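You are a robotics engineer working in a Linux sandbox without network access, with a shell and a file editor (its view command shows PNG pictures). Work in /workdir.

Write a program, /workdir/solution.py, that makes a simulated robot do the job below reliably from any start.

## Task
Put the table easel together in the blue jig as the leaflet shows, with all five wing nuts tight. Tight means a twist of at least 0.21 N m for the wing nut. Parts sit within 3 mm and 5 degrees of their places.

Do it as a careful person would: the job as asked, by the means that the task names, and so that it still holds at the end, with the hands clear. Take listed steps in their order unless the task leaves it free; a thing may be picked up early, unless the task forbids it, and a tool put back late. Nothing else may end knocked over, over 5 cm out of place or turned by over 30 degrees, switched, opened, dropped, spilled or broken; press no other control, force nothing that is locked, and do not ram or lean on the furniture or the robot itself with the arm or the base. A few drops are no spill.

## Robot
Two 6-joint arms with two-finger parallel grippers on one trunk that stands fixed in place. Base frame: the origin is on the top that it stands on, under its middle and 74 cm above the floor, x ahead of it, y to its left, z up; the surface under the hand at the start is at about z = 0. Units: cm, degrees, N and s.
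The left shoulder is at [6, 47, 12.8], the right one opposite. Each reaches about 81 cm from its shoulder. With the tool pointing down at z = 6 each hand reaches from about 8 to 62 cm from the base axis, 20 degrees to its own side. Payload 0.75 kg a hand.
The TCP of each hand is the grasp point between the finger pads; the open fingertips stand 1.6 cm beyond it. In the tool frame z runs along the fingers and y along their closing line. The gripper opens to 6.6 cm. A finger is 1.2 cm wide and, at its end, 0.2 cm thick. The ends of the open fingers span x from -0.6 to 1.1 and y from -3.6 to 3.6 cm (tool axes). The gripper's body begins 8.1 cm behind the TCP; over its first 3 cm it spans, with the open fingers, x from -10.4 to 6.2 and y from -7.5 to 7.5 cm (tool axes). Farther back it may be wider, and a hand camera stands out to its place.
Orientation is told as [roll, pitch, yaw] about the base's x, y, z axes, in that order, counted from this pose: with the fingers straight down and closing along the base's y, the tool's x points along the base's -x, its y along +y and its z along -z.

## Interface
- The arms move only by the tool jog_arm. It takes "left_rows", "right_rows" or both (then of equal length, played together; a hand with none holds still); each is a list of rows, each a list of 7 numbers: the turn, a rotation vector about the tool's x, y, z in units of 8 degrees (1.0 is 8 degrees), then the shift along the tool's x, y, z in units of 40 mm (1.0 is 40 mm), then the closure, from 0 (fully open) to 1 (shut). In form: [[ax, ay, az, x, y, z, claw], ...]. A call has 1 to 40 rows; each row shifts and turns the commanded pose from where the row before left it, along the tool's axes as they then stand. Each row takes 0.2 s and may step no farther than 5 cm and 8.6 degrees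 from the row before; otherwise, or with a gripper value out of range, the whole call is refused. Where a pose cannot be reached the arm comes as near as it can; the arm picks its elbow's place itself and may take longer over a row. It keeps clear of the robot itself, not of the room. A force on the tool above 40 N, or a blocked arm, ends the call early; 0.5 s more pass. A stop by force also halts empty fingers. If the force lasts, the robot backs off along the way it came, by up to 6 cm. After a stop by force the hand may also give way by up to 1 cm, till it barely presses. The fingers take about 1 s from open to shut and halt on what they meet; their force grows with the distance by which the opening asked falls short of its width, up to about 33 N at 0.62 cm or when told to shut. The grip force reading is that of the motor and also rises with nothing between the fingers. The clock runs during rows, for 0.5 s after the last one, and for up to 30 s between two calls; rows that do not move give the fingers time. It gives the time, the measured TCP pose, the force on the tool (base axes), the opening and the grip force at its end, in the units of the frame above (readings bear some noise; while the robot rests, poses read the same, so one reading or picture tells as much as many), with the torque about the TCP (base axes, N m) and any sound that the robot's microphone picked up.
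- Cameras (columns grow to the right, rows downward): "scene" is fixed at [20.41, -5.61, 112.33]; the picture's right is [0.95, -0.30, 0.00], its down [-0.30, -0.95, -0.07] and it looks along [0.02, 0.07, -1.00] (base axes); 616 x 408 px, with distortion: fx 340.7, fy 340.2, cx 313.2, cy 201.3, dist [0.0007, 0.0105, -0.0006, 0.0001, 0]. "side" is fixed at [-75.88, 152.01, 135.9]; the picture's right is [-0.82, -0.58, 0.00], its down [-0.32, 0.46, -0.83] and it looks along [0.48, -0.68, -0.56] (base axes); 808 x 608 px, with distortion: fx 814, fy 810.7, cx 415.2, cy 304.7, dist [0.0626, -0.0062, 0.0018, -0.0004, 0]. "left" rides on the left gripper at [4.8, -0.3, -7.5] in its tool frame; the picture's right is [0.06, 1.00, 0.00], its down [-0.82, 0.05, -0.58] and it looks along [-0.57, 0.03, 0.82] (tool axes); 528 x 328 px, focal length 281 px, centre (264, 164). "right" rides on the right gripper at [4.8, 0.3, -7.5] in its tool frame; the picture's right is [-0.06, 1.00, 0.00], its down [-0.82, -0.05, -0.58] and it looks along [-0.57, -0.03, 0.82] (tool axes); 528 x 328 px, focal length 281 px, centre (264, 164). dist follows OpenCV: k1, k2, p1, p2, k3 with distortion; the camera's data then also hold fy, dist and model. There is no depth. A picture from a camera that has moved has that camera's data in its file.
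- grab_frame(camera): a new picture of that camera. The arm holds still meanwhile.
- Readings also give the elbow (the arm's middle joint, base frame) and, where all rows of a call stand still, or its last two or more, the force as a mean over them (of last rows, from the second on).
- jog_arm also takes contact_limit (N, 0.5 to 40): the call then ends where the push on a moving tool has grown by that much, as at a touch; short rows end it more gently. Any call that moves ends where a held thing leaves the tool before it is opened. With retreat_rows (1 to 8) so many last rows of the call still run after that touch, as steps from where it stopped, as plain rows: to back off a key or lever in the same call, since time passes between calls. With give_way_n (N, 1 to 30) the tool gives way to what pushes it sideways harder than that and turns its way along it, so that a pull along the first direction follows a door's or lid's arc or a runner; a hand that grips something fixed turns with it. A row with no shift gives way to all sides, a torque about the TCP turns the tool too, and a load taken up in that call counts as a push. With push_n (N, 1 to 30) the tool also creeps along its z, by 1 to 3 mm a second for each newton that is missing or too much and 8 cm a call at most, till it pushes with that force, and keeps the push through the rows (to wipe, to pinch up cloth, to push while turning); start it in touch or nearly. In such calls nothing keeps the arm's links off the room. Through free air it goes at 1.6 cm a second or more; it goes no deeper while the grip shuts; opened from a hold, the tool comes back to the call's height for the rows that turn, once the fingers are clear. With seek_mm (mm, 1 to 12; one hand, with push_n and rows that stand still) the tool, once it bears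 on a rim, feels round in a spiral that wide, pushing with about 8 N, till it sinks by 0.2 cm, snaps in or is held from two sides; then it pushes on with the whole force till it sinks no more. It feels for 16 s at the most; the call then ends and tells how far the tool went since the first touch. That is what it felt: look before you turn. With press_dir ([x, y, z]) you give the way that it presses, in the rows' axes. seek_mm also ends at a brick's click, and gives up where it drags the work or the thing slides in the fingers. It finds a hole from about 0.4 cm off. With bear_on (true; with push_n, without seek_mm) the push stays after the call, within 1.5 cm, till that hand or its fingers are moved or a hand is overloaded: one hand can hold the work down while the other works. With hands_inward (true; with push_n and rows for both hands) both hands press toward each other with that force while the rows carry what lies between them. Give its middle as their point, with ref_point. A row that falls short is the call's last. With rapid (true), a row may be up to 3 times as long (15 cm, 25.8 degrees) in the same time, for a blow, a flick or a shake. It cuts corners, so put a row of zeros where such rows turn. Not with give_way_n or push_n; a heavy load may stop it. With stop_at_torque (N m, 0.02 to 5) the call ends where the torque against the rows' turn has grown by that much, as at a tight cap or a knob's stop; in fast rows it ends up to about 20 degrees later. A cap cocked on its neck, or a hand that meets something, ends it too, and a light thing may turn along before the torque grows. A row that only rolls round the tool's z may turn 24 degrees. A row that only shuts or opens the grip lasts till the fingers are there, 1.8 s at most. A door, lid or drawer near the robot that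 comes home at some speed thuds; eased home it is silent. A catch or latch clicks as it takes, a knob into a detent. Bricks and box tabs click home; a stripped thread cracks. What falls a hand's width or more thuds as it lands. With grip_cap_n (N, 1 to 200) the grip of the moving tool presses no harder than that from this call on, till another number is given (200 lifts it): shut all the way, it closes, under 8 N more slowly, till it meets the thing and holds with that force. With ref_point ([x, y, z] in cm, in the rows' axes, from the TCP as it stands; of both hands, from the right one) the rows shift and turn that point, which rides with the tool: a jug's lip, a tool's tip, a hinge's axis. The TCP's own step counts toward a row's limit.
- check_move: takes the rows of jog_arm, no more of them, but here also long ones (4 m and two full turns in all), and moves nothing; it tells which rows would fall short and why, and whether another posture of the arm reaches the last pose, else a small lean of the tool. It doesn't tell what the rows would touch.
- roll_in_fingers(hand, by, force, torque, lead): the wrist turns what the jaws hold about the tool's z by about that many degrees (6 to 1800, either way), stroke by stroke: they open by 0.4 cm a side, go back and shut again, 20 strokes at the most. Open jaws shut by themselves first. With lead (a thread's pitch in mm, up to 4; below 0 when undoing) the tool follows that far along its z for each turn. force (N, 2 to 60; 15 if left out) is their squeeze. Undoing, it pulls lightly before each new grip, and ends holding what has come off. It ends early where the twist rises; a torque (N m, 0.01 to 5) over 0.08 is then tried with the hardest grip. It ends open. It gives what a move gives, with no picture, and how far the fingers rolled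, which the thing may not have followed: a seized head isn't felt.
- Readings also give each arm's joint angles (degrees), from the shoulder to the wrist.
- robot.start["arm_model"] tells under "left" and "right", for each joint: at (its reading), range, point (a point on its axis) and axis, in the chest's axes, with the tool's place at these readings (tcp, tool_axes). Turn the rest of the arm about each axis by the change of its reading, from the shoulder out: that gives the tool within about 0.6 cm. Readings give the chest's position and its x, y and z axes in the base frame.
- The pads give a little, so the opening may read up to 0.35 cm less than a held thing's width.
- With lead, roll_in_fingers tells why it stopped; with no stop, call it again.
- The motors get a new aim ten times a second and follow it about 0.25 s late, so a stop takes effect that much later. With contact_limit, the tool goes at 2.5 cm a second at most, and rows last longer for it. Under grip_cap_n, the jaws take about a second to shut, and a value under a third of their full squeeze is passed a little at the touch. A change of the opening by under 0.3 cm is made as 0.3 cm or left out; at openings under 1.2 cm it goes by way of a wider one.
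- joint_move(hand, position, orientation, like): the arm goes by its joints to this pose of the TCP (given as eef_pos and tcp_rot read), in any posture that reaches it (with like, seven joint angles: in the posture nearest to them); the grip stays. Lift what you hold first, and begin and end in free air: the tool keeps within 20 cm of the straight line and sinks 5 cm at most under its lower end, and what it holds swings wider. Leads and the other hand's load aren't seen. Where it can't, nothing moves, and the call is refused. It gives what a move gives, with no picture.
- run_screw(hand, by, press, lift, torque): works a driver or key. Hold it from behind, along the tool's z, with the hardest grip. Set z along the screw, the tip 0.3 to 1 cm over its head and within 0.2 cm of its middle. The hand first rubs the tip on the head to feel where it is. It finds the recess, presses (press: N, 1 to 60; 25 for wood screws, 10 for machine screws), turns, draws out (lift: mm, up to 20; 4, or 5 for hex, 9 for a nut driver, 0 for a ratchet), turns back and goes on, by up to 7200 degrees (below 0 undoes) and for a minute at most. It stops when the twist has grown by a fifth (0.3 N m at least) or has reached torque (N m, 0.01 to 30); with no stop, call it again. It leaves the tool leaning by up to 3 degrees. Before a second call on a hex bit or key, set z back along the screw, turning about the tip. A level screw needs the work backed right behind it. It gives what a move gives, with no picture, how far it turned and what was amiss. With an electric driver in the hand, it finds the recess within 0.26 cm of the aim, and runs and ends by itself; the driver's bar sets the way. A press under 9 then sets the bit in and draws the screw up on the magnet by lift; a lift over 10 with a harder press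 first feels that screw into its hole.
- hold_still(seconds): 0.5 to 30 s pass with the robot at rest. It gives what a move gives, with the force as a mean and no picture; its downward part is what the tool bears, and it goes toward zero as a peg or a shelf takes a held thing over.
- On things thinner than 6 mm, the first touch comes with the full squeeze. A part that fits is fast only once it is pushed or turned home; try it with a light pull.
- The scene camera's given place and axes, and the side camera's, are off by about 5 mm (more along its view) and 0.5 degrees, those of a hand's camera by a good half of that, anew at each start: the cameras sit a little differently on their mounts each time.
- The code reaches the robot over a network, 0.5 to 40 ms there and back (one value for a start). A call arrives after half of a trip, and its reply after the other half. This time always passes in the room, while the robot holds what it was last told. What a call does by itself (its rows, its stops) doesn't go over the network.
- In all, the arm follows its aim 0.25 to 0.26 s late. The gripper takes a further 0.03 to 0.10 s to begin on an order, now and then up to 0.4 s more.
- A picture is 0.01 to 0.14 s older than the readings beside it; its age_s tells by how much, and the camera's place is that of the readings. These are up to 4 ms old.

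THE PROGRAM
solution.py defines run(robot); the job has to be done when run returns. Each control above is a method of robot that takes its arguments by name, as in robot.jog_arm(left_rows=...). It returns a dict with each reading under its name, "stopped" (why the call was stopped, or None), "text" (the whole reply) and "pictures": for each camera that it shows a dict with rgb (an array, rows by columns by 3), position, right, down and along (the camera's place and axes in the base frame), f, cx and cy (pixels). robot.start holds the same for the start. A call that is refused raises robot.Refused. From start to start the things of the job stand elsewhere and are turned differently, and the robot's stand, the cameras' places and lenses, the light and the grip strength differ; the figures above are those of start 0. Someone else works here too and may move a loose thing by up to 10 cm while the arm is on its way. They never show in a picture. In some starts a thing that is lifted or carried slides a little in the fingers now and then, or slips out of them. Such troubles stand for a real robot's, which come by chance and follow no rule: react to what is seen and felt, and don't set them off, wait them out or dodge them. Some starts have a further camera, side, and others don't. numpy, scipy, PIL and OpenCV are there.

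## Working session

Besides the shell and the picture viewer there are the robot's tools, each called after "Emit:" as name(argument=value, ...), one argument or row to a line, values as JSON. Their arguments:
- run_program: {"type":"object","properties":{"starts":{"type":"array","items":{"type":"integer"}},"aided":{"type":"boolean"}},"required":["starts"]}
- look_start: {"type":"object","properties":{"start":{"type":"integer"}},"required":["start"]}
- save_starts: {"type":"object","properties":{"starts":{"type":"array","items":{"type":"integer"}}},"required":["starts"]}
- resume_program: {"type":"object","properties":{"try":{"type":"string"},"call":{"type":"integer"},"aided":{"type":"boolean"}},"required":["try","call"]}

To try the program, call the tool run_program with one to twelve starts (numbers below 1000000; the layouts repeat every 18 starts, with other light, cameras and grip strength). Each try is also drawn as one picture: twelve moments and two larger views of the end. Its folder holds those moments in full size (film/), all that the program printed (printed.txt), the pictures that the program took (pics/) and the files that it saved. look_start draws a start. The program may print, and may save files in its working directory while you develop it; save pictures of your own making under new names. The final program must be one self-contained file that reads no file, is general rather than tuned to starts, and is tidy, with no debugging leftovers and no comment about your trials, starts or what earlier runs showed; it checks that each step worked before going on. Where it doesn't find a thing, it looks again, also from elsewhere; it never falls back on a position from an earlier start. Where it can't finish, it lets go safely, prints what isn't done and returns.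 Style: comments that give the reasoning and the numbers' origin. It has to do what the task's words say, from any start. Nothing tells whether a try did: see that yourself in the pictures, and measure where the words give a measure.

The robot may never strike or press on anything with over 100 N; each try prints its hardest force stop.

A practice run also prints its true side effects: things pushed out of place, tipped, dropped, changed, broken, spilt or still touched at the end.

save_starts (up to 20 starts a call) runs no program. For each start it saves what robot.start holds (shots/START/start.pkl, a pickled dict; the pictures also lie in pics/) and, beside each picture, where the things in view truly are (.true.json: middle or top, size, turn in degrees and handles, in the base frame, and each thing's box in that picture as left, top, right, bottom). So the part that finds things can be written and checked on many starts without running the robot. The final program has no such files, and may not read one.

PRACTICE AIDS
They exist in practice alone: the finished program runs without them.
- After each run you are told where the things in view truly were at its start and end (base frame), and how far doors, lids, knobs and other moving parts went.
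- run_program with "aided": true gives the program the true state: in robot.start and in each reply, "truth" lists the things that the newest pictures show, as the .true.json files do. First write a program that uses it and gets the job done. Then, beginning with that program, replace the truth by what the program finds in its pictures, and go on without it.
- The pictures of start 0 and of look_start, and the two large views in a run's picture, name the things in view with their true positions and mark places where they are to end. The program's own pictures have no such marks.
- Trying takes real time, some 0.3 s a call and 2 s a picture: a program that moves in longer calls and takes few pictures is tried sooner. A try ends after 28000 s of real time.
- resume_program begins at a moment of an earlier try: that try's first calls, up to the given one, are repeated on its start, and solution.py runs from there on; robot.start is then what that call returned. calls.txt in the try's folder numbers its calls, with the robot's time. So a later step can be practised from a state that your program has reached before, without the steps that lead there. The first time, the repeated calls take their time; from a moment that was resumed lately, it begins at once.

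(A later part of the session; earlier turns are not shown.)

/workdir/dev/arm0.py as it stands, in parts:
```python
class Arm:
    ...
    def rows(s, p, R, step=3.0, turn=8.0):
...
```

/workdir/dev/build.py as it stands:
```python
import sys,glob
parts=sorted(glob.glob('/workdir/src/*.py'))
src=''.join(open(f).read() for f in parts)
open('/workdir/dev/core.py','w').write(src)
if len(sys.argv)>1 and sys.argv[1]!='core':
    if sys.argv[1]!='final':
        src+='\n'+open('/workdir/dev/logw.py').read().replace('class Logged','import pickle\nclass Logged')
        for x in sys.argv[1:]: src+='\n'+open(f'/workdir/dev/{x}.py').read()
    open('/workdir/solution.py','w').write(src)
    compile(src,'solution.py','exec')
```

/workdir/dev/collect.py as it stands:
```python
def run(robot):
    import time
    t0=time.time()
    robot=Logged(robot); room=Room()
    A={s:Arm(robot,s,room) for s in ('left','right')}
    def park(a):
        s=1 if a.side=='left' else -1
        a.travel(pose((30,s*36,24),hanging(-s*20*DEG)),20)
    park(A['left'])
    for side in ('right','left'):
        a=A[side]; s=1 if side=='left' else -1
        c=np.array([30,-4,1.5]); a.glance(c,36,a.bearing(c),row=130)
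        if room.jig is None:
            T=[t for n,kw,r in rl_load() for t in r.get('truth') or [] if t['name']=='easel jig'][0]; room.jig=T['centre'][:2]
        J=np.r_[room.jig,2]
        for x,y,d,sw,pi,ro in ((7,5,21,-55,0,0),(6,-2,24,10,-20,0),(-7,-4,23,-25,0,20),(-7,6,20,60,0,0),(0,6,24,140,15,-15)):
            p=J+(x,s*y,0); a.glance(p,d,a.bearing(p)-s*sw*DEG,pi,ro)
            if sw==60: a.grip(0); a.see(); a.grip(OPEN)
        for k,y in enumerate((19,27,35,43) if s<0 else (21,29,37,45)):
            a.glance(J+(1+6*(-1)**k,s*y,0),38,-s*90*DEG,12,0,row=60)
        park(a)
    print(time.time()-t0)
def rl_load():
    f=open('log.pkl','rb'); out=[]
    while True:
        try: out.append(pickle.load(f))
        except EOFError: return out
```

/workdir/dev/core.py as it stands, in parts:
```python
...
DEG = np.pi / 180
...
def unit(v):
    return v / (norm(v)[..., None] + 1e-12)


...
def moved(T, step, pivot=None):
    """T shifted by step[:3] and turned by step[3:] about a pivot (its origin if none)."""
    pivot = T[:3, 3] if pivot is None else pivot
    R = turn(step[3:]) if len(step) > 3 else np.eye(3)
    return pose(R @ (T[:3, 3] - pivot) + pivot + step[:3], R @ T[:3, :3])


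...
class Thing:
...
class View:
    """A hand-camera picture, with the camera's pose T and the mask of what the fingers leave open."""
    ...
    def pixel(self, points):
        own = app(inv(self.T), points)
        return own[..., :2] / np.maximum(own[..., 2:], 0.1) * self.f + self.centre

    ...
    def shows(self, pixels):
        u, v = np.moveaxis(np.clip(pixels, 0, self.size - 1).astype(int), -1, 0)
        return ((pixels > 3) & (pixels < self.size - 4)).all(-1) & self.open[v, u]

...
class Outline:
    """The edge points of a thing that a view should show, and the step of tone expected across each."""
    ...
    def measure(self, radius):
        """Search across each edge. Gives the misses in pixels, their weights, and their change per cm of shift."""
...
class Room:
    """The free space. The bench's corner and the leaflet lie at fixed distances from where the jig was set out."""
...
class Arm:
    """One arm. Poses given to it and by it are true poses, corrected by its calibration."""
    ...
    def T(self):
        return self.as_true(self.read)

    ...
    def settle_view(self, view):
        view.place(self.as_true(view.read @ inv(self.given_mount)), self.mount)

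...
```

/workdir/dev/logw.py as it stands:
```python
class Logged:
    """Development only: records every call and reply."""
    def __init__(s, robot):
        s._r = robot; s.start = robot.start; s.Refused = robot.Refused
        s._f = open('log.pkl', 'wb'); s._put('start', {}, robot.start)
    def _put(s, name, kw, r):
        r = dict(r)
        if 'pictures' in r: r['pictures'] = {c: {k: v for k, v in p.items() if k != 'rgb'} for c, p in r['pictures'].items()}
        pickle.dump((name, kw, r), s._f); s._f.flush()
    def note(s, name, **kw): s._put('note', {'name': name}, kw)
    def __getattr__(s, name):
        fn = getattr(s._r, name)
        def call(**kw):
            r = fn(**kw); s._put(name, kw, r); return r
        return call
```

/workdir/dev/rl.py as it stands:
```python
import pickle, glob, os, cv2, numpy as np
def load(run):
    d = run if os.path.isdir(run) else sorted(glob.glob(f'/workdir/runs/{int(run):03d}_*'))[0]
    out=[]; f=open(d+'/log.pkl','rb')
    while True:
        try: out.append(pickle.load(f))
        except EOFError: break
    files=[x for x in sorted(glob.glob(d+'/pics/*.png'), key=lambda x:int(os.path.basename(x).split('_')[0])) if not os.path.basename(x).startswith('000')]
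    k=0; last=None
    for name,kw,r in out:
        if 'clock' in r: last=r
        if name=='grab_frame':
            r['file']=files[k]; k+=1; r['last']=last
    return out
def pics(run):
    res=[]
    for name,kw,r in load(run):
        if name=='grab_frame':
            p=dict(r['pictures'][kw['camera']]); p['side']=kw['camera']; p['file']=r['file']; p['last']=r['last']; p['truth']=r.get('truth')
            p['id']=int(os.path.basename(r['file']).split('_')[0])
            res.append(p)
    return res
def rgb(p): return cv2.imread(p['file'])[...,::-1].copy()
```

View /workdir/v/a.png

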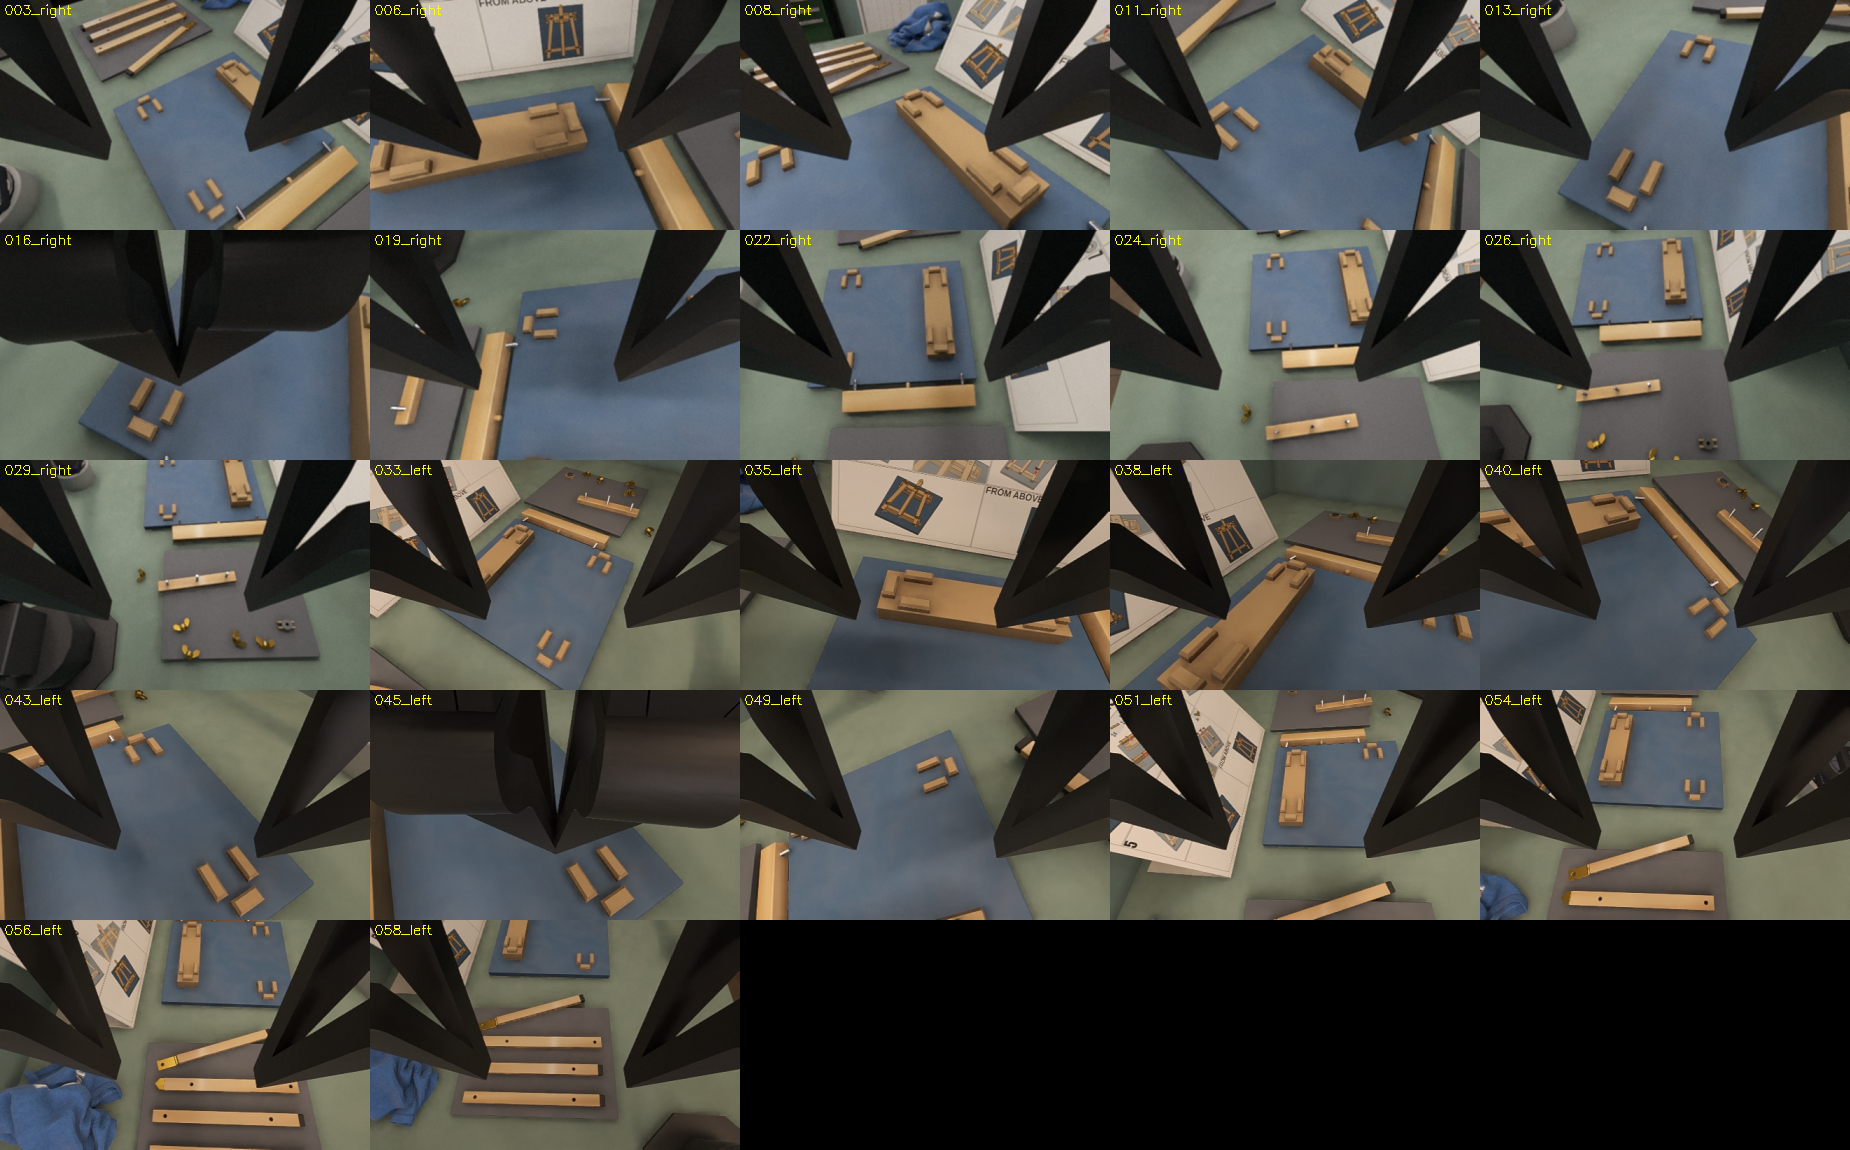

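```bash
cd /workdir; sed -i 's/(19,27,35,43) if s<0 else (21,29,37,45)/(24,31,38,45) if s<0 else (25,32,39,46)/' dev/collect.py; python dev/build.py collect
```

```text
(no output)
```

Emit:
run_program(
  starts=[18,40,60,81,104,123,143,146],
  aided=true,
)

```text
start 18: the program ran to its end; ended at 70 s after 49 calls; force stops 0; side effects: none; picture: runs/010_start18/film.png
truly, at the start (base frame, cm): picture ledge middle [27.0, -21.9, 3.7], turned -154.0 degrees; head rail middle [33.0, -31.3, 3.0], turned 0.0 degrees; easel leg middle [32.0, 42.7, 1.7], turned -88.0 degrees; easel leg middle [32.3, 37.1, 1.7], turned -88.0 degrees; easel mast middle [32.6, 31.5, 1.7], turned -88.0 degrees; hinged prop middle [44.9, 27.3, 1.5], turned -68.0 degrees; thick washer middle [42.0, -40.1, 2.1], turned -90.0 degrees; wing nut middle [17.5, -38.3, 0.5], turned -100.0 degrees; wing nut middle [26.6, -46.2, 0.9], turned -134.0 degrees; wing nut middle [40.6, -26.4, 1.6], turned 7.0 degrees; wing nut middle [32.8, -46.0, 1.0], turned 153.0 degrees; wing nut middle [46.3, -34.8, 1.6], turned 20.0 degrees; easel jig middle [30.5, -1.6, 2.4], turned -90.0 degrees; prop leg middle [33.6, 22.8, 1.6], turned to 0.0 degrees (shut 0.0, open 30.0); rail board middle [33.0, -34.1, 1.0], turned -90.0 degrees; easel leaflet middle [61.5, -10.7, 13.3], turned -91.0 degrees
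truly, at the end (base frame, cm): picture ledge middle [27.0, -21.9, 3.7], turned -154.0 degrees; head rail middle [33.0, -31.3, 3.0], turned 0.0 degrees; easel leg middle [32.0, 42.7, 1.7], turned -88.0 degrees; easel leg middle [32.3, 37.1, 1.7], turned -88.0 degrees; easel mast middle [32.6, 31.5, 1.7], turned -88.0 degrees; hinged prop middle [44.9, 27.3, 1.5], turned -68.0 degrees; thick washer middle [42.0, -40.1, 2.1], turned -90.0 degrees; wing nut middle [17.5, -38.3, 0.5], turned -100.0 degrees; wing nut middle [26.6, -46.2, 0.9], turned -134.0 degrees; wing nut middle [40.6, -26.4, 1.6], turned 7.0 degrees; wing nut middle [32.8, -46.0, 1.0], turned 153.0 degrees; wing nut middle [46.3, -34.8, 1.6], turned 20.0 degrees; rail board middle [33.0, -34.1, 1.0], turned -90.0 degrees; leg board middle [32.4, 34.3, 0.6], turned -88.0 degrees; prop leg middle [33.6, 22.8, 1.6], turned to 0.0 degrees (shut 0.0, open 30.0); blue team shirt middle [60.4, 37.0, 3.1], its own corners (two of the hem, then the upper outer ends) [[63.6, 38.2, 0.9], [61.0, 38.8, 0.1], [54.6, 45.7, 0.1], [63.1, 27.1, 0.2]], the middle of its top edge [56.0, 35.4, 0.2], 21% lying open
truly, parts that move: prop leg turns from 0 (shut) to 30 (open) degrees: 0 at the start, 0 to 0 on the way, 0 at the end
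85.09394860267639

start 40: the program ran to its end; ended at 71 s after 49 calls; force stops 0; side effects: none; picture: runs/010_start40/film.png
truly, at the start (base frame, cm): picture ledge middle [35.3, -20.1, 2.7], turned 1.0 degrees; head rail middle [51.9, -28.6, 3.0], turned -16.0 degrees; easel leg middle [34.5, 36.8, 1.7], turned 91.0 degrees; easel leg middle [35.9, 31.0, 1.7], turned -83.0 degrees; easel mast middle [36.7, 25.4, 1.7], turned -83.0 degrees; hinged prop middle [42.6, 21.7, 1.5], turned 98.0 degrees; thick washer middle [47.0, -40.1, 2.1], turned -90.0 degrees; wing nut middle [23.2, -27.1, 0.9], turned 55.0 degrees; wing nut middle [37.4, -37.5, 1.6], turned 10.0 degrees; wing nut middle [38.1, -44.1, 1.6], turned 52.0 degrees; wing nut middle [43.3, -45.3, 1.4], turned 67.0 degrees; wing nut middle [46.8, -44.2, 1.6], turned 106.0 degrees; easel jig middle [35.5, -1.6, 2.4], turned -90.0 degrees; leg board middle [36.3, 28.2, 0.6], turned -83.0 degrees; easel leaflet middle [64.6, -0.9, 13.3], turned -91.0 degrees; rail board middle [38.0, -34.1, 1.0], turned -90.0 degrees
truly, at the end (base frame, cm): picture ledge middle [35.3, -20.1, 2.7], turned 1.0 degrees; head rail middle [51.9, -28.6, 3.0], turned -16.0 degrees; easel leg middle [34.5, 36.8, 1.7], turned 91.0 degrees; easel leg middle [35.9, 31.0, 1.7], turned -83.0 degrees; easel mast middle [36.7, 25.4, 1.7], turned -83.0 degrees; hinged prop middle [42.6, 21.7, 1.5], turned 98.0 degrees; thick washer middle [47.0, -40.1, 2.1], turned -90.0 degrees; wing nut middle [23.2, -27.1, 0.9], turned 55.0 degrees; wing nut middle [37.4, -37.5, 1.6], turned 10.0 degrees; wing nut middle [38.1, -44.1, 1.6], turned 52.0 degrees; wing nut middle [43.3, -45.3, 1.4], turned 67.0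 degrees; wing nut middle [46.8, -44.2, 1.6], turned 106.0 degrees; rail board middle [38.0, -34.1, 1.0], turned -90.0 degrees; leg board middle [36.3, 28.2, 0.6], turned -83.0 degrees; prop leg middle [54.6, 23.5, 1.6], turned to 0.0 degrees (shut 0.0, open 30.0); blue team shirt middle [65.4, 37.0, 3.1], its own corners (two of the hem, then the upper outer ends) [[68.6, 38.2, 0.9], [66.0, 38.8, 0.1], [59.6, 45.7, 0.1], [68.1, 27.1, 0.2]], the middle of its top edge [61.0, 35.4, 0.2], 21% lying open
truly, parts that move: prop leg turns from 0 (shut) to 30 (open) degrees: 0 at the start, 0 to 0 on the way, 0 at the end
81.71408605575562

start 60: the program ran to its end; ended at 68 s after 49 calls; force stops 0; side effects: none; picture: runs/010_start60/film.png
truly, at the start (base frame, cm): picture ledge middle [34.0, -20.2, 2.7], turned -3.0 degrees; head rail middle [24.1, -28.1, 3.0], turned 174.0 degrees; easel leg middle [33.3, 39.4, 1.7], turned -92.0 degrees; easel leg middle [33.0, 33.8, 1.7], turned -92.0 degrees; easel mast middle [32.9, 28.2, 1.7], turned -92.0 degrees; hinged prop middle [36.8, 20.0, 1.7], turned -84.0 degrees; wing nut middle [20.5, -36.9, 1.6], turned -55.0 degrees; wing nut middle [37.9, -37.2, 1.6], turned -159.0 degrees; wing nut middle [33.6, -43.5, 1.6], turned -55.0 degrees; wing nut middle [47.3, -31.8, 1.6], turned 45.0 degrees; wing nut middle [39.2, -42.0, 1.6], turned -47.0 degrees; rail board middle [33.9, -34.3, 1.0], turned -89.0 degrees; leg board middle [33.0, 31.0, 0.6], turned -92.0 degrees; blue team shirt middle [60.4, 37.1, 3.1], its own corners (two of the hem, then the upper outer ends) [[63.6, 38.2, 0.9], [61.0, 38.9, 0.1], [54.6, 45.7, 0.1], [63.1, 27.1, 0.2]], the middle of its top edge [56.0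, 35.4, 0.2], 21% lying open; easel jig middle [30.5, -1.6, 2.4], turned -90.0 degrees; easel leaflet middle [61.3, -6.5, 13.3], turned -89.0 degrees
truly, at the end (base frame, cm): picture ledge middle [34.0, -20.2, 2.7], turned -3.0 degrees; head rail middle [24.1, -28.1, 3.0], turned 174.0 degrees; easel leg middle [33.3, 39.4, 1.7], turned -92.0 degrees; easel leg middle [33.0, 33.8, 1.7], turned -92.0 degrees; easel mast middle [32.9, 28.2, 1.7], turned -92.0 degrees; hinged prop middle [36.8, 20.0, 1.7], turned -84.0 degrees; thick washer middle [43.0, -40.2, 2.1], turned -89.0 degrees; wing nut middle [20.5, -36.9, 1.6], turned -55.0 degrees; wing nut middle [37.9, -37.2, 1.6], turned -159.0 degrees; wing nut middle [33.6, -43.5, 1.6], turned -55.0 degrees; wing nut middle [47.3, -31.8, 1.6], turned 45.0 degrees; wing nut middle [39.2, -42.0, 1.6], turned -47.0 degrees; rail board middle [33.9, -34.3, 1.0], turned -89.0 degrees; leg board middle [33.0, 31.0, 0.6], turned -92.0 degrees; prop leg middle [24.7, 18.8, 1.3], turned to 0.0 degrees (shut 0.0, open 30.0); blue team shirt middle [60.4, 37.1, 3.1], its own corners (two of the hem, then the upper outer ends) [[63.6, 38.2, 0.9], [61.0, 38.9, 0.1], [54.6, 45.7, 0.1], [63.1, 27.1, 0.2]], the middle of its top edge [56.0, 35.4, 0.2], 21% lying open
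truly, parts that move: prop leg turns from 0 (shut) to 30 (open) degrees: 0 at the start, 0 to 0 on the way, 0 at the end
82.8664276599884

start 81: the program ran to its end; ended at 71 s after 49 calls; force stops 0; side effects: none; picture: runs/010_start81/film.png
truly, at the start (base frame, cm): picture ledge middle [20.0, -27.7, 3.8], turned 157.0 degrees; head rail middle [28.0, -36.3, 3.0], turned 0.0 degrees; easel leg middle [26.1, 36.7, 1.7], turned -92.0 degrees; easel leg middle [25.9, 31.1, 1.7], turned -92.0 degrees; easel mast middle [25.7, 25.5, 1.7], turned -92.0 degrees; hinged prop middle [38.6, 19.2, 1.5], turned 98.0 degrees; thick washer middle [37.0, -45.1, 2.1], turned -90.0 degrees; wing nut middle [16.2, -35.8, 1.6], turned 94.0 degrees; wing nut middle [33.5, -41.7, 1.6], turned 63.0 degrees; wing nut middle [31.7, -48.0, 1.6], turned -110.0 degrees; wing nut middle [24.0, -42.2, 1.6], turned -119.0 degrees; wing nut middle [39.0, -40.7, 1.6], turned 126.0 degrees; rail board middle [28.0, -39.1, 1.0], turned -90.0 degrees; blue team shirt middle [55.4, 32.1, 3.1], its own corners (two of the hem, then the upper outer ends) [[58.6, 33.2, 0.9], [56.0, 33.9, 0.1], [49.6, 40.7, 0.1], [58.1, 22.1, 0.1]], the middle of its top edge [51.0, 30.4, 0.2], 21% lying open; leg board middle [25.8, 28.3, 0.6], turned -92.0 degrees; prop leg middle [50.6, 20.8, 1.4], turned to -0.0 degrees (shut 0.0, open 30.0)
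truly, at the end (base frame, cm): picture ledge middle [20.0, -27.7, 3.8], turned 157.0 degrees; head rail middle [28.0, -36.3, 3.0], turned 0.0 degrees; easel leg middle [26.1, 36.7, 1.7], turned -92.0 degrees; easel leg middle [25.9, 31.1, 1.7], turned -92.0 degrees; easel mast middle [25.7, 25.5, 1.7], turned -92.0 degrees; hinged prop middle [38.6, 19.2, 1.5], turned 98.0 degrees; thick washer middle [37.0, -45.1, 2.1], turned -90.0 degrees; wing nut middle [16.2, -35.8, 1.6], turned 94.0 degrees; wing nut middle [33.5, -41.7, 1.6], turned 63.0 degrees; wing nut middle [31.7, -48.0, 1.6], turned -110.0 degrees; wing nut middle [24.0, -42.2, 1.6], turned -119.0 degrees; wing nut middle [39.0, -40.7, 1.6], turned 126.0 degrees; rail board middle [28.0, -39.1, 1.0], turned -90.0 degrees; leg board middle [25.8, 28.3, 0.6], turned -92.0 degrees; blue team shirt middle [55.4, 32.1, 3.1], its own corners (two of the hem, then the upper outer ends) [[58.6, 33.2, 0.9], [56.0, 33.9, 0.1], [49.6, 40.7, 0.1], [58.1, 22.1, 0.1]], the middle of its top edge [51.0, 30.4, 0.2], 21% lying open; prop leg middle [50.6, 20.8, 1.4], turned to -0.0 degrees (shut 0.0, open 30.0)
truly, parts that move: prop leg turns from 0 (shut) to 30 (open) degrees: -0 at the start, -0 to -0 on the way, -0 at the end
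85.14612674713135

start 104: the program ran to its end; ended at 71 s after 49 calls; force stops 0; side effects: none; picture: runs/010_start104/film.png
truly, at the start (base frame, cm): picture ledge middle [28.0, -31.1, 3.8], turned 0.0 degrees; head rail middle [28.0, -36.3, 3.0], turned 0.0 degrees; easel leg middle [25.1, 37.4, 1.7], turned -88.0 degrees; easel leg middle [25.4, 31.8, 1.7], turned -88.0 degrees; easel mast middle [25.7, 26.3, 1.7], turned -88.0 degrees; hinged prop middle [35.8, 21.1, 1.5], turned -88.0 degrees; thick washer middle [37.0, -45.1, 2.1], turned -90.0 degrees; wing nut middle [10.1, -31.9, 0.5], turned -41.0 degrees; wing nut middle [18.5, -46.9, 1.6], turned 44.0 degrees; wing nut middle [39.3, -49.7, 1.6], turned -69.0 degrees; wing nut middle [24.1, -48.3, 1.6], turned -128.0 degrees; wing nut middle [17.4, -25.8, 0.9], turned 5.0 degrees; easel jig middle [25.5, -6.6, 2.4], turned -90.0 degrees; rail board middle [28.0, -39.1, 1.0], turned -90.0 degrees; easel leaflet middle [53.6, -0.5, 13.3], turned -90.0 degrees; prop leg middle [23.7, 20.6, 1.6], turned to 0.0 degrees (shut 0.0, open 30.0)
truly, at the end (base frame, cm): picture ledge middle [28.0, -31.1, 3.8], turned 0.0 degrees; head rail middle [28.0, -36.3, 3.0], turned 0.0 degrees; easel leg middle [25.1, 37.4, 1.7], turned -88.0 degrees; easel leg middle [25.4, 31.8, 1.7], turned -88.0 degrees; easel mast middle [25.7, 26.3, 1.7], turned -88.0 degrees; hinged prop middle [35.8, 21.1, 1.5], turned -88.0 degrees; thick washer middle [37.0, -45.1, 2.1], turned -90.0 degrees; wing nut middle [10.1, -31.9, 0.5], turned -41.0 degrees; wing nut middle [18.5, -46.9, 1.6], turned 44.0 degrees; wing nut middle [39.3, -49.7, 1.6], turned -69.0 degrees; wing nut middle [24.1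, -48.3, 1.6], turned -128.0 degrees; wing nut middle [17.4, -25.8, 0.9], turned 5.0 degrees; rail board middle [28.0, -39.1, 1.0], turned -90.0 degrees; leg board middle [25.5, 29.0, 0.6], turned -88.0 degrees; prop leg middle [23.7, 20.6, 1.6], turned to 0.0 degrees (shut 0.0, open 30.0); blue team shirt middle [55.4, 32.1, 3.1], its own corners (two of the hem, then the upper outer ends) [[58.6, 33.2, 0.9], [56.0, 33.9, 0.1], [49.6, 40.7, 0.1], [58.1, 22.1, 0.2]], the middle of its top edge [51.0, 30.4, 0.2], 21% lying open
truly, parts that move: prop leg turns from 0 (shut) to 30 (open) degrees: 0 at the start, 0 to 0 on the way, 0 at the end
86.1614248752594

start 123: the program ran to its end; ended at 70 s after 49 calls; force stops 0; side effects: none; picture: runs/010_start123/film.png
truly, at the start (base frame, cm): picture ledge middle [37.7, -23.9, 3.8], turned 2.0 degrees; head rail middle [45.0, -27.3, 3.0], turned 0.0 degrees; easel leg middle [34.7, 39.7, 1.7], turned -91.0 degrees; easel leg middle [34.6, 34.1, 1.7], turned -91.0 degrees; easel mast middle [34.6, 28.5, 1.7], turned -91.0 degrees; hinged prop middle [37.5, 23.0, 1.5], turned -70.0 degrees; thick washer middle [47.3, -37.5, 2.1], turned -88.0 degrees; wing nut middle [23.4, -28.7, 1.0], turned 102.0 degrees; wing nut middle [45.5, -32.7, 1.6], turned 33.0 degrees; wing nut middle [29.5, -28.5, 1.6], turned 133.0 degrees; wing nut middle [28.5, -43.2, 1.6], turned 28.0 degrees; wing nut middle [41.5, -44.1, 0.8], turned 114.0 degrees; easel jig middle [35.5, -1.6, 2.4], turned -90.0 degrees; prop leg middle [26.1, 18.9, 1.6], turned to 0.0 degrees (shut 0.0, open 30.0); rail board middle [38.0, -31.9, 1.0], turned -88.0 degrees; leg board middle [34.6, 31.3, 0.6], turned -91.0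 degrees
truly, at the end (base frame, cm): picture ledge middle [37.7, -23.9, 3.8], turned 2.0 degrees; head rail middle [45.0, -27.3, 3.0], turned 0.0 degrees; easel leg middle [34.7, 39.7, 1.7], turned -91.0 degrees; easel leg middle [34.6, 34.1, 1.7], turned -91.0 degrees; easel mast middle [34.6, 28.5, 1.7], turned -91.0 degrees; hinged prop middle [37.5, 23.0, 1.5], turned -70.0 degrees; thick washer middle [47.3, -37.5, 2.1], turned -88.0 degrees; wing nut middle [23.4, -28.7, 1.0], turned 102.0 degrees; wing nut middle [45.5, -32.7, 1.6], turned 33.0 degrees; wing nut middle [29.5, -28.5, 1.6], turned 133.0 degrees; wing nut middle [28.5, -43.2, 1.6], turned 28.0 degrees; wing nut middle [41.5, -44.1, 0.8], turned 114.0 degrees; leg board middle [34.6, 31.3, 0.6], turned -91.0 degrees; rail board middle [38.0, -31.9, 1.0], turned -88.0 degrees; prop leg middle [26.1, 18.9, 1.6], turned to 0.0 degrees (shut 0.0, open 30.0); blue team shirt middle [65.4, 37.1, 3.1], its own corners (two of the hem, then the upper outer ends) [[68.6, 38.2, 0.9], [66.0, 38.9, 0.1], [59.6, 45.7, 0.1], [68.1, 27.1, 0.2]], the middle of its top edge [61.0, 35.4, 0.2], 21% lying open
truly, parts that move: prop leg turns from 0 (shut) to 30 (open) degrees: 0 at the start, 0 to 0 on the way, 0 at the end
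81.59196639060974

start 143: the program ran to its end; ended at 70 s after 49 calls; force stops 0; side effects: none; picture: runs/010_start143/film.png
truly, at the start (base frame, cm): picture ledge middle [37.1, -24.2, 3.8], turned 0.0 degrees; head rail middle [37.1, -29.4, 3.0], turned 0.0 degrees; easel leg middle [34.5, 36.0, 1.7], turned -91.0 degrees; easel leg middle [34.4, 30.4, 1.7], turned -91.0 degrees; easel mast middle [34.5, 24.8, 1.7], turned -91.0 degrees; hinged prop middle [32.4, 19.2, 1.5], turned 90.0 degrees; thick washer middle [46.2, -38.2, 2.1], turned -90.0 degrees; wing nut middle [18.1, -32.8, 0.5], turned 175.0 degrees; wing nut middle [28.4, -45.3, 0.5], turned 17.0 degrees; wing nut middle [33.2, -35.0, 2.0], turned -50.0 degrees; wing nut middle [36.6, -40.7, 2.0], turned -30.0 degrees; wing nut middle [50.6, -30.5, 1.6], turned -126.0 degrees; easel jig middle [35.5, -1.6, 2.4], turned -90.0 degrees; rail board middle [37.1, -32.2, 1.0], turned -90.0 degrees; prop leg middle [44.6, 19.1, 1.6], turned to 0.0 degrees (shut 0.0, open 30.0); leg board middle [34.5, 27.6, 0.6], turned -91.0 degrees
truly, at the end (base frame, cm): picture ledge middle [37.1, -24.2, 3.8], turned 0.0 degrees; head rail middle [37.1, -29.4, 3.0], turned 0.0 degrees; easel leg middle [34.5, 36.0, 1.7], turned -91.0 degrees; easel leg middle [34.4, 30.4, 1.7], turned -91.0 degrees; easel mast middle [34.5, 24.8, 1.7], turned -91.0 degrees; hinged prop middle [32.4, 19.2, 1.5], turned 90.0 degrees; thick washer middle [46.2, -38.2, 2.1], turned -90.0 degrees; wing nut middle [18.1, -32.8, 0.5], turned 175.0 degrees; wing nut middle [28.4, -45.3, 0.5], turned 17.0 degrees; wing nut middle [33.2, -35.0, 2.0], turned -50.0 degrees; wing nut middle [36.6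, -40.7, 2.0], turned -30.0 degrees; wing nut middle [50.6, -30.5, 1.6], turned -126.0 degrees; rail board middle [37.1, -32.2, 1.0], turned -90.0 degrees; leg board middle [34.5, 27.6, 0.6], turned -91.0 degrees; prop leg middle [44.6, 19.1, 1.6], turned to 0.0 degrees (shut 0.0, open 30.0); blue team shirt middle [65.4, 37.1, 3.1], its own corners (two of the hem, then the upper outer ends) [[68.6, 38.2, 0.9], [66.0, 38.9, 0.1], [59.6, 45.7, 0.1], [68.1, 27.1, 0.2]], the middle of its top edge [61.0, 35.4, 0.2], 21% lying open
truly, parts that move: prop leg turns from 0 (shut) to 30 (open) degrees: 0 at the start, 0 to 0 on the way, 0 at the end
80.00993704795837

start 146: the program ran to its end; ended at 68 s after 49 calls; force stops 0; side effects: none; picture: runs/010_start146/film.png
truly, at the start (base frame, cm): picture ledge middle [38.0, -31.1, 3.8], turned 0.0 degrees; head rail middle [37.6, -49.5, 3.0], turned 2.0 degrees; easel leg middle [32.1, 37.2, 1.7], turned -98.0 degrees; easel leg middle [35.5, 28.3, 1.7], turned -97.0 degrees; easel mast middle [34.8, 22.7, 1.7], turned -97.0 degrees; hinged prop middle [43.9, 15.9, 1.5], turned -97.0 degrees; thick washer middle [47.0, -45.1, 2.1], turned -90.0 degrees; wing nut middle [20.2, -34.1, 0.5], turned -169.0 degrees; wing nut middle [50.5, -52.0, 0.9], turned -148.0 degrees; wing nut middle [48.1, -41.4, 1.6], turned -179.0 degrees; wing nut middle [29.1, -42.9, 1.6], turned -114.0 degrees; wing nut middle [48.7, -24.3, 0.5], turned 32.0 degrees; leg board middle [35.2, 25.5, 0.6], turned -97.0 degrees; rail board middle [38.0, -39.1, 1.0], turned -90.0 degrees; blue team shirt middle [65.4, 32.1, 3.1], its own corners (two of the hem, then the upper outer ends) [[68.6, 33.2, 0.9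], [66.0, 33.9, 0.1], [59.6, 40.7, 0.1], [68.1, 22.1, 0.2]], the middle of its top edge [61.0, 30.4, 0.2], 21% lying open; prop leg middle [31.9, 17.5, 1.6], turned to 0.0 degrees (shut 0.0, open 30.0)
truly, at the end (base frame, cm): picture ledge middle [38.0, -31.1, 3.8], turned 0.0 degrees; head rail middle [37.6, -49.5, 3.0], turned 2.0 degrees; easel leg middle [32.1, 37.2, 1.7], turned -98.0 degrees; easel leg middle [35.5, 28.3, 1.7], turned -97.0 degrees; easel mast middle [34.8, 22.7, 1.7], turned -97.0 degrees; hinged prop middle [43.9, 15.9, 1.5], turned -97.0 degrees; thick washer middle [47.0, -45.1, 2.1], turned -90.0 degrees; wing nut middle [20.2, -34.1, 0.5], turned -169.0 degrees; wing nut middle [50.5, -52.0, 0.9], turned -148.0 degrees; wing nut middle [48.1, -41.4, 1.6], turned -179.0 degrees; wing nut middle [29.1, -42.9, 1.6], turned -114.0 degrees; wing nut middle [48.7, -24.3, 0.5], turned 32.0 degrees; rail board middle [38.0, -39.1, 1.0], turned -90.0 degrees; leg board middle [35.2, 25.5, 0.6], turned -97.0 degrees; prop leg middle [31.9, 17.5, 1.6], turned to 0.0 degrees (shut 0.0, open 30.0); easel jig middle [35.5, -6.6, 2.4], turned -90.0 degrees
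truly, parts that move: prop leg turns from 0 (shut) to 30 (open) degrees: 0 at the start, 0 to 0 on the way, 0 at the end
82.01078867912292
```

```bash
nproc; ls /workdir/runs
```

```text
2
002_start1
003_start11
004_start11
005_start13
005_start26
005_start8
006_start11
007_start11
008_start7
009_start7
010_start104
010_start123
010_start143
010_start146
010_start18
010_start40
010_start60
010_start81
```

```bash
cd /workdir
cat > dev/off.py <<'E'
import sys,glob,os; sys.path.insert(0,'/workdir/dev')
os.environ['OMP_NUM_THREADS']='1'
from core import *
import rl,pickle,time
np.set_printoptions(precision=2,suppress=True,linewidth=200)
SURV=['/workdir/runs/009_start7']+sorted(glob.glob('/workdir/runs/010_*'),key=lambda s:int(s.split('start')[1]))
def fake(run):
    L=rl.load(run); st=L[0][2]
    for p in st['pictures'].values(): p['rgb']=np.zeros((328,528,3),np.uint8)
    class Rb: start=st
    room=Room(); A={s:Arm(Rb,s,room) for s in ('left','right')}
    V={'left':[],'right':[]}; truth={}
    for p in rl.pics(run):
        if p['side'] not in A: continue
        p['rgb']=rl.rgb(p); v=View(p,p['last'][p['side']+'_opening']); v.id=p['id']; v.truth=p['truth']; A[p['side']].settle_view(v); V[p['side']].append(v)
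        for t in p['truth'] or []: truth[(t['name'],tuple(np.round(t['centre'])))]=t
    return A,V,list(truth.values())
def draw(view,things,world=None,s=2,found=None):
    im=cv2.resize(view.rgb[...,::-1],None,fx=s,fy=s,interpolation=cv2.INTER_CUBIC)
    for t in things:
        o=Outline(view,t,world if world is not None else things)
        if not len(o.points): continue
        miss,w,_,P=o.measure(3)
        for u,m,ww,pl in zip((view.pixel(P)+.5)*s-.5,miss,w,o.plain):
            cv2.circle(im,(int(round(u[0]*16)),int(round(u[1]*16))),12,(0,255,0) if abs(m)<1 and ww>.25 else (255,128,0) if pl else (0,0,255),-1,cv2.LINE_AA,4)
    return im
def grid(ims,cols,out='/workdir/v/a.png'):
    h=max(i.shape[0] for i in ims); w=max(i.shape[1] for i in ims); M=np.zeros((-(-len(ims)//cols)*h,cols*w,3),np.uint8)
    for k,i in enumerate(ims): M[k//cols*h:k//cols*h+i.shape[0],k%cols*w:k%cols*w+i.shape[1]]=i
    cv2.imwrite(out,M)
E
cat > dev/t5.py <<'E'
from off import *
import copy
# joint fit of the three finger lines and all mounts
D=[]
for run in SURV:
    A,V,_=fake(run)
    for s in A:
        vs=[copy.copy(v) for v in V[s][:7]]
        for v in vs: v.open=np.ones_like(v.open)
        D.append([A[s].given_mount,vs,np.zeros(6)])
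# lines: two points each (x,y at fixed z) ; tip edge (y,z at fixed x)
p0=np.array([0.88,.05, 1.9,2.05,  -0.22,0, -1.8,0.42,  0,1.65,0,1.65])
def lines(p,op):
    t=np.linspace(0,1,25)[:,None]; out=[]
    e1=(np.array([p[0],p[1],1.65]),np.array([p[2],p[3],-3.27]),(0.03,0.75 if op>3 else 0.6),[0.5,1,0])
    e3=(np.array([p[4],p[5],1.65]),np.array([p[6],p[7],-3.0]),(0.04,0.95),[0,-1,0])
    e2=(np.array([0.88,p[8],p[9]]),np.array([-0.22,p[10],p[11]]),(0.2,0.8),[0,-1,0])
    for a,b,(u,v),o in ((e1,e2,e3) if op>3 else (e1,)):
        tt=t[::4] if a is e2[0] else t
        P=a+(b-a)*(u+(v-u)*tt)
        for s in (1,-1): out.append(np.c_[(P+[0,op/2,0])*[1,s,1],np.tile(unit(b-a)*[1,s,1],(len(P),1)),np.tile(np.array(o)*[1,s,1],(len(P),1))])
    return np.vstack(out)
def meas(v,L,r):
    o=Outline.__new__(Outline); o.view=v; o.thing=Thing('nut',np.eye(4)); o.points=L[:,:3]
    at=v.pixel(L[:,:3]); ac=unit((v.pixel(L[:,:3]+.01*L[:,3:6])-at)[:,::-1]*(1,-1)); ac*=np.sign(((v.pixel(L[:,:3]+.01*L[:,6:9])-at)*ac).sum(1))[:,None]
    o.across=ac; o.step=np.tile([1.,0,0],(len(L),1)); o.plain=np.zeros(len(L),bool)
    m,w,g,P=o.measure(r); return m,w*v.shows(at),g,P
p=p0.copy()
for it,r in enumerate((24,20,14,10,6,4,4,3,3,2,2,2)):
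    N=12+6*len(D); H=np.zeros((N,N)); b=np.zeros(N); H[:12,:12]=np.eye(12)*(1e8 if it<5 else 1); rows=[]
    for k,(M,vs,x) in enumerate(D):
        sl=slice(12+6*k,18+6*k); W=np.diag(1/np.array([.3,.3,.3,.3*DEG,.3*DEG,.3*DEG])**2)*100; H[sl,sl]+=W; b[sl]-=W@x
        for v in vs:
            v.T=moved(M,x); L=lines(p,v.opening); m,w,g,P=meas(v,L,r)
            Jp=np.stack([((lines(p+1e-4*e,v.opening)-L)[:,:3]/1e-4*g).sum(1) for e in np.eye(12)],1)
            rows.append((np.r_[0:12,12+6*k:18+6*k],np.hstack([Jp,-g,-np.cross(P-v.T[:3,3],g)]),m,w*(1 if v.opening>3 else 5)))
    d=np.zeros(N)
    for _ in range(5):
        H2,b2=H.copy(),b.copy()
        for c,J,m,w in rows:
            w=w/(1+((m-J@d[c])*4/r)**2); H2[np.ix_(c,c)]+=(J.T*w)@J; b2[c]+=(J.T*w)@m
        d=np.linalg.solve(H2,b2)
    p+=d[:12]
    for k in range(len(D)): D[k][2]=D[k][2]+d[12+6*k:18+6*k]
    e=np.concatenate([(m-J@d[c])[w>.3] for c,J,m,w in rows]); print(r,np.median(abs(e)).round(3),(abs(e)<1).mean().round(2),np.round(p,3))
for k,(M,vs,x) in enumerate(D):
    e=np.concatenate([(m-J@d[c])[w>.3] for c,J,m,w in rows[7*k:7*k+7]]); print(x[:3],x[3:]/DEG,np.median(abs(e)).round(2),len(e))
pickle.dump((p,[moved(M,x) for M,vs,x in D]),open('/workdir/dev/fing.pkl','wb'))
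E
cd dev; python t5.py
```

```text
24 0.423 0.82 [ 0.88  0.05  1.9   2.05 -0.22  0.   -1.8   0.42 -0.    1.65 -0.    1.65]
20 0.348 0.9 [ 0.88  0.05  1.9   2.05 -0.22  0.   -1.8   0.42 -0.    1.65 -0.    1.65]
14 0.335 0.92 [ 0.88  0.05  1.9   2.05 -0.22  0.   -1.8   0.42 -0.    1.65 -0.    1.65]
10 0.326 0.93 [ 0.88  0.05  1.9   2.05 -0.22  0.   -1.8   0.42 -0.    1.65 -0.    1.65]
6 0.314 0.93 [ 0.88  0.05  1.9   2.05 -0.22  0.   -1.8   0.42 -0.    1.65 -0.    1.65]
4 0.173 0.99 [ 0.9  -0.11  1.88  2.07  0.59 -0.37 -0.98  0.04 -0.31  0.73 -0.34  0.67]
4 0.216 0.93 [ 0.9  -0.12  1.88  2.08  0.6  -0.37 -0.95  0.02 -0.44  0.57 -0.13  0.83]
3 0.226 0.93 [ 0.91 -0.13  1.88  2.08  0.7  -0.42 -0.89 -0.01 -0.44  0.62 -0.2   0.45]
3 0.23 0.92 [ 0.91 -0.13  1.88  2.09  0.7  -0.42 -0.88 -0.02 -0.46  0.76 -0.2   0.09]
2 0.252 0.88 [ 0.91 -0.14  1.88  2.09  0.96 -0.56 -0.6  -0.15 -0.54  0.51 -0.27 -0.62]
2 0.222 0.9 [ 0.91 -0.14  1.88  2.08  1.02 -0.58 -0.56 -0.16 -0.56  0.64 -0.24 -1.13]
2 0.209 0.91 [ 0.92 -0.15  1.89  2.06  0.96 -0.54 -0.57 -0.15 -0.53  1.15 -0.24 -1.66]
[-0.41  0.13  0.05] [-0.06 -0.03  0.06] 0.21 636
[-0.09 -0.28  0.33] [0.01 0.02 0.08] 0.23 645
[ 0.07 -0.01  0.14] [-0.04  0.03  0.07] 0.24 652
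[-0.16 -0.21 -0.2 ] [ 0.01 -0.05  0.07] 0.14 651
[0.07 0.04 0.02] [ 0.01  0.02 -0.04] 0.17 654
[-0.01  0.1   0.24] [-0.02  0.02  0.02] 0.11 653
[ 0.17 -0.06 -0.27] [ 0.04 -0.02 -0.09] 0.24 651
[-0.   -0.02 -0.19] [ 0.04 -0.02 -0.1 ] 0.4 527
[-0.14 -0.04  0.25] [-0.01  0.    0.03] 0.17 649
[ 0.33  0.19 -0.04] [-0.06  0.04  0.06] 0.17 666
[-0.31  0.1  -0.  ] [-0.07 -0.04  0.1 ] 0.39 636
[ 0.42  0.21 -0.3 ] [-0.01  0.   -0.04] 0.29 680
[-0.07  0.27  0.26] [-0.01  0.01 -0.09] 0.21 638
[ 0.04  0.45 -0.21] [-0.05 -0.02 -0.02] 0.22 518
[0.18 0.06 0.15] [-0.06  0.04  0.1 ] 0.25 657
[-0.04 -0.12  0.11] [0.01 0.02 0.04] 0.14 658
[-0.26  0.09 -0.1 ] [-0.01 -0.04 -0.03] 0.12 646
[ 0.23  0.18 -0.21] [-0.03  0.01  0.03] 0.25 635
```

```bash
cd /workdir/dev; python - <<'E'
s=open('t5.py').read()
s=s.replace("for run in SURV:","for run in SURV+['/workdir/runs/006_start11']:")
s=s.replace("for v in vs: v.open=np.ones_like(v.open)","for v in vs: v.open=np.ones_like(v.open); v.opening={4.6:4.62,2.0:1.98,1.0:0.99}.get(v.opening,v.opening)")
s=s.replace("(0.03,0.75 if op>3 else 0.6)","(0.03,0.75 if op>4 else 0.6)").replace("(e1,e2,e3) if op>3 else","(e1,e2,e3) if op>1.5 else")
s=s.replace("**2)*100","**2)*10").replace("w*(1 if v.opening>3 else 5)","w*(1 if v.opening>6 else 5)").replace("else 1); rows","else 100); rows").replace("rows[7*k:7*k+7]","[r for r in rows if r[0][12]==12+6*k]")
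s=s.replace("; print(r,np.median","\n    if it>9: print(r,np.median")
open('t5.py','w').write(s)
E
python t5.py
```

```text
2 0.159 0.99 [ 0.9  -0.07  1.89  2.11 -0.14 -0.   -1.8   0.46  0.03  1.69  0.01  1.66]
2 0.16 0.99 [ 0.9  -0.07  1.89  2.11 -0.14 -0.   -1.8   0.46  0.03  1.69  0.01  1.66]
[-0.5   0.1   0.29] [-0.18  0.05  0.15] 0.13 733
[-0.13 -0.29  0.52] [-0.09 -0.07  0.07] 0.16 730
[ 0.03 -0.05  0.24] [-0.03  0.11  0.08] 0.17 732
[-0.18 -0.21 -0.07] [-0.01 -0.13  0.1 ] 0.13 732
[0.05 0.01 0.1 ] [ 0.12  0.07 -0.12] 0.2 729
[-0.06  0.15  0.42] [-0.14 -0.01  0.16] 0.15 733
[ 0.18 -0.11 -0.24] [ 0.22 -0.09 -0.26] 0.15 721
[ 0.18  0.14 -0.73] [-0.09 -0.01  0.2 ] 0.17 732
[-0.18 -0.09  0.44] [ 0.06 -0.05 -0.05] 0.15 727
[ 0.34  0.23 -0.03] [-0.34  0.07  0.23] 0.17 730
[-0.37  0.06  0.22] [-0.32 -0.11  0.18] 0.2 730
[ 0.51  0.25 -0.46] [-0.17 -0.06  0.02] 0.13 731
[-0.11  0.27  0.44] [-0.03 -0.04 -0.14] 0.16 720
[ 0.19  0.48 -0.66] [-0.01  0.07 -0.03] 0.21 727
[0.17 0.05 0.24] [-0.09  0.03  0.24] 0.14 729
[-0.07 -0.1   0.22] [-0.05  0.07  0.08] 0.16 733
[-0.31  0.04  0.09] [-0.05 -0.04 -0.12] 0.13 728
[ 0.37  0.13 -0.58] [-0.11  0.04 -0.13] 0.11 732
[-0.13 -0.26 -0.34] [-0.06  0.11 -0.25] 0.21 553
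[ 0.06  0.03 -0.09] [-0.   -0.01  0.06] 0.28 531
```

```bash
cd /workdir/dev; python - <<'E'
s=open('t5.py').read()
s=s.replace("0,1.65,0,1.65])","0,1.65,0,0.])").replace("t=np.linspace(0,1,25)[:,None]; out=[]","t=np.linspace(0,1,25)[:,None]; out=[]; op=op+(p[11] if op<.5 else 0)").replace("p[10],p[11]]","p[10],p[9]]")
s=s.replace("**2)*10;","**2)*3;")
s+='''
v=D[3][1][0]; L=lines(p,6.6)
for k in (2,7,12):
  v=D[k][1][0]; m,w,g,P=meas(v,L,3); print(np.round(m[:50:2],1),np.round(m[50:64],1),np.round(m[64::3],1))
'''
open('t5.py','w').write(s)
E
python t5.py | sed -n '2p;3,6p;21,40p'
```

```text
2 0.115 1.0 [ 0.81  0.25  1.79  2.44 -0.15  0.01 -1.85  0.48  0.02  1.67  0.01 -0.32]
[-0.52  0.09  0.26] [-0.27  0.13  0.14] 0.12 729
[-0.13 -0.3   0.52] [-0.14 -0.08  0.05] 0.16 718
[ 0.03 -0.06  0.25] [-0.12  0.15  0.08] 0.11 729
[-0.18 -0.21 -0.08] [-0.01 -0.17  0.1 ] 0.13 733
[-0.13 -0.26 -0.35] [-0.13  0.18 -0.19] 0.13 555
[ 0.07  0.02 -0.07] [-0.02 -0.03 -0.01] 0.17 531
[-0.  -0.   0.2  0.  -0.1 -0.   0.1 -0.   0.1 -0.   0.1  0.1  0.1  0.3  0.2  0.2  0.2  0.1  0.1  0.   0.1  0.1  0.  -0.   0.1] [-0.1 -0.   0.  -0.  -0.  -0.1 -0.1 -0.  -0.3  0.1 -0.1  0.1  0.  -0.2] [ 0.2  0.2  0.2  0.   0.1  0.  -0.1 -0.1 -0.1  0.3  0.1  0.3  0.3  0.2  0.3  0.5  0.5]
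[ 0.2  0.1  0.1  0.1  0.1 -0.  -0.  -0.  -0.1 -0.1 -0.  -0.  -0.1 -0.2  0.  -0.  -0.1 -0.  -0.1 -0.2 -0.1 -0.2 -0.2 -0.1 -0.3] [ 0.  -0.1  0.1  0.  -0.   0.3  0.1 -0.   0.2  0.5  0.1  0.1  0.2 -0. ] [-0.   0.   0.  -0.2  0.   0.5  0.1  0.3 -0.1  0.1 -0.  -0.1 -0.2 -0.2 -0.3 -0.3  0. ]
[-0.1 -0.1 -0.1 -3.2 -0.3  0.4 -0.2 -0.1 -0.   0.1  0.2 -0.1  2.7  0.1  0.2  0.2  0.1  0.1  0.3  0.1  0.2  0.1  0.1  0.3  0.1] [-0.1 -0.1 -0.  -0.1 -0.1 -0.  -0.1 -0.1 -0.1 -0.1 -0.  -0.1  0.   0. ] [-0.1  0.   0.  -0.4 -0.4 -0.3 -0.2 -0.4  0.2 -0.   0.   0.2  0.3  0.2  0.3  0.4  0.4]
```

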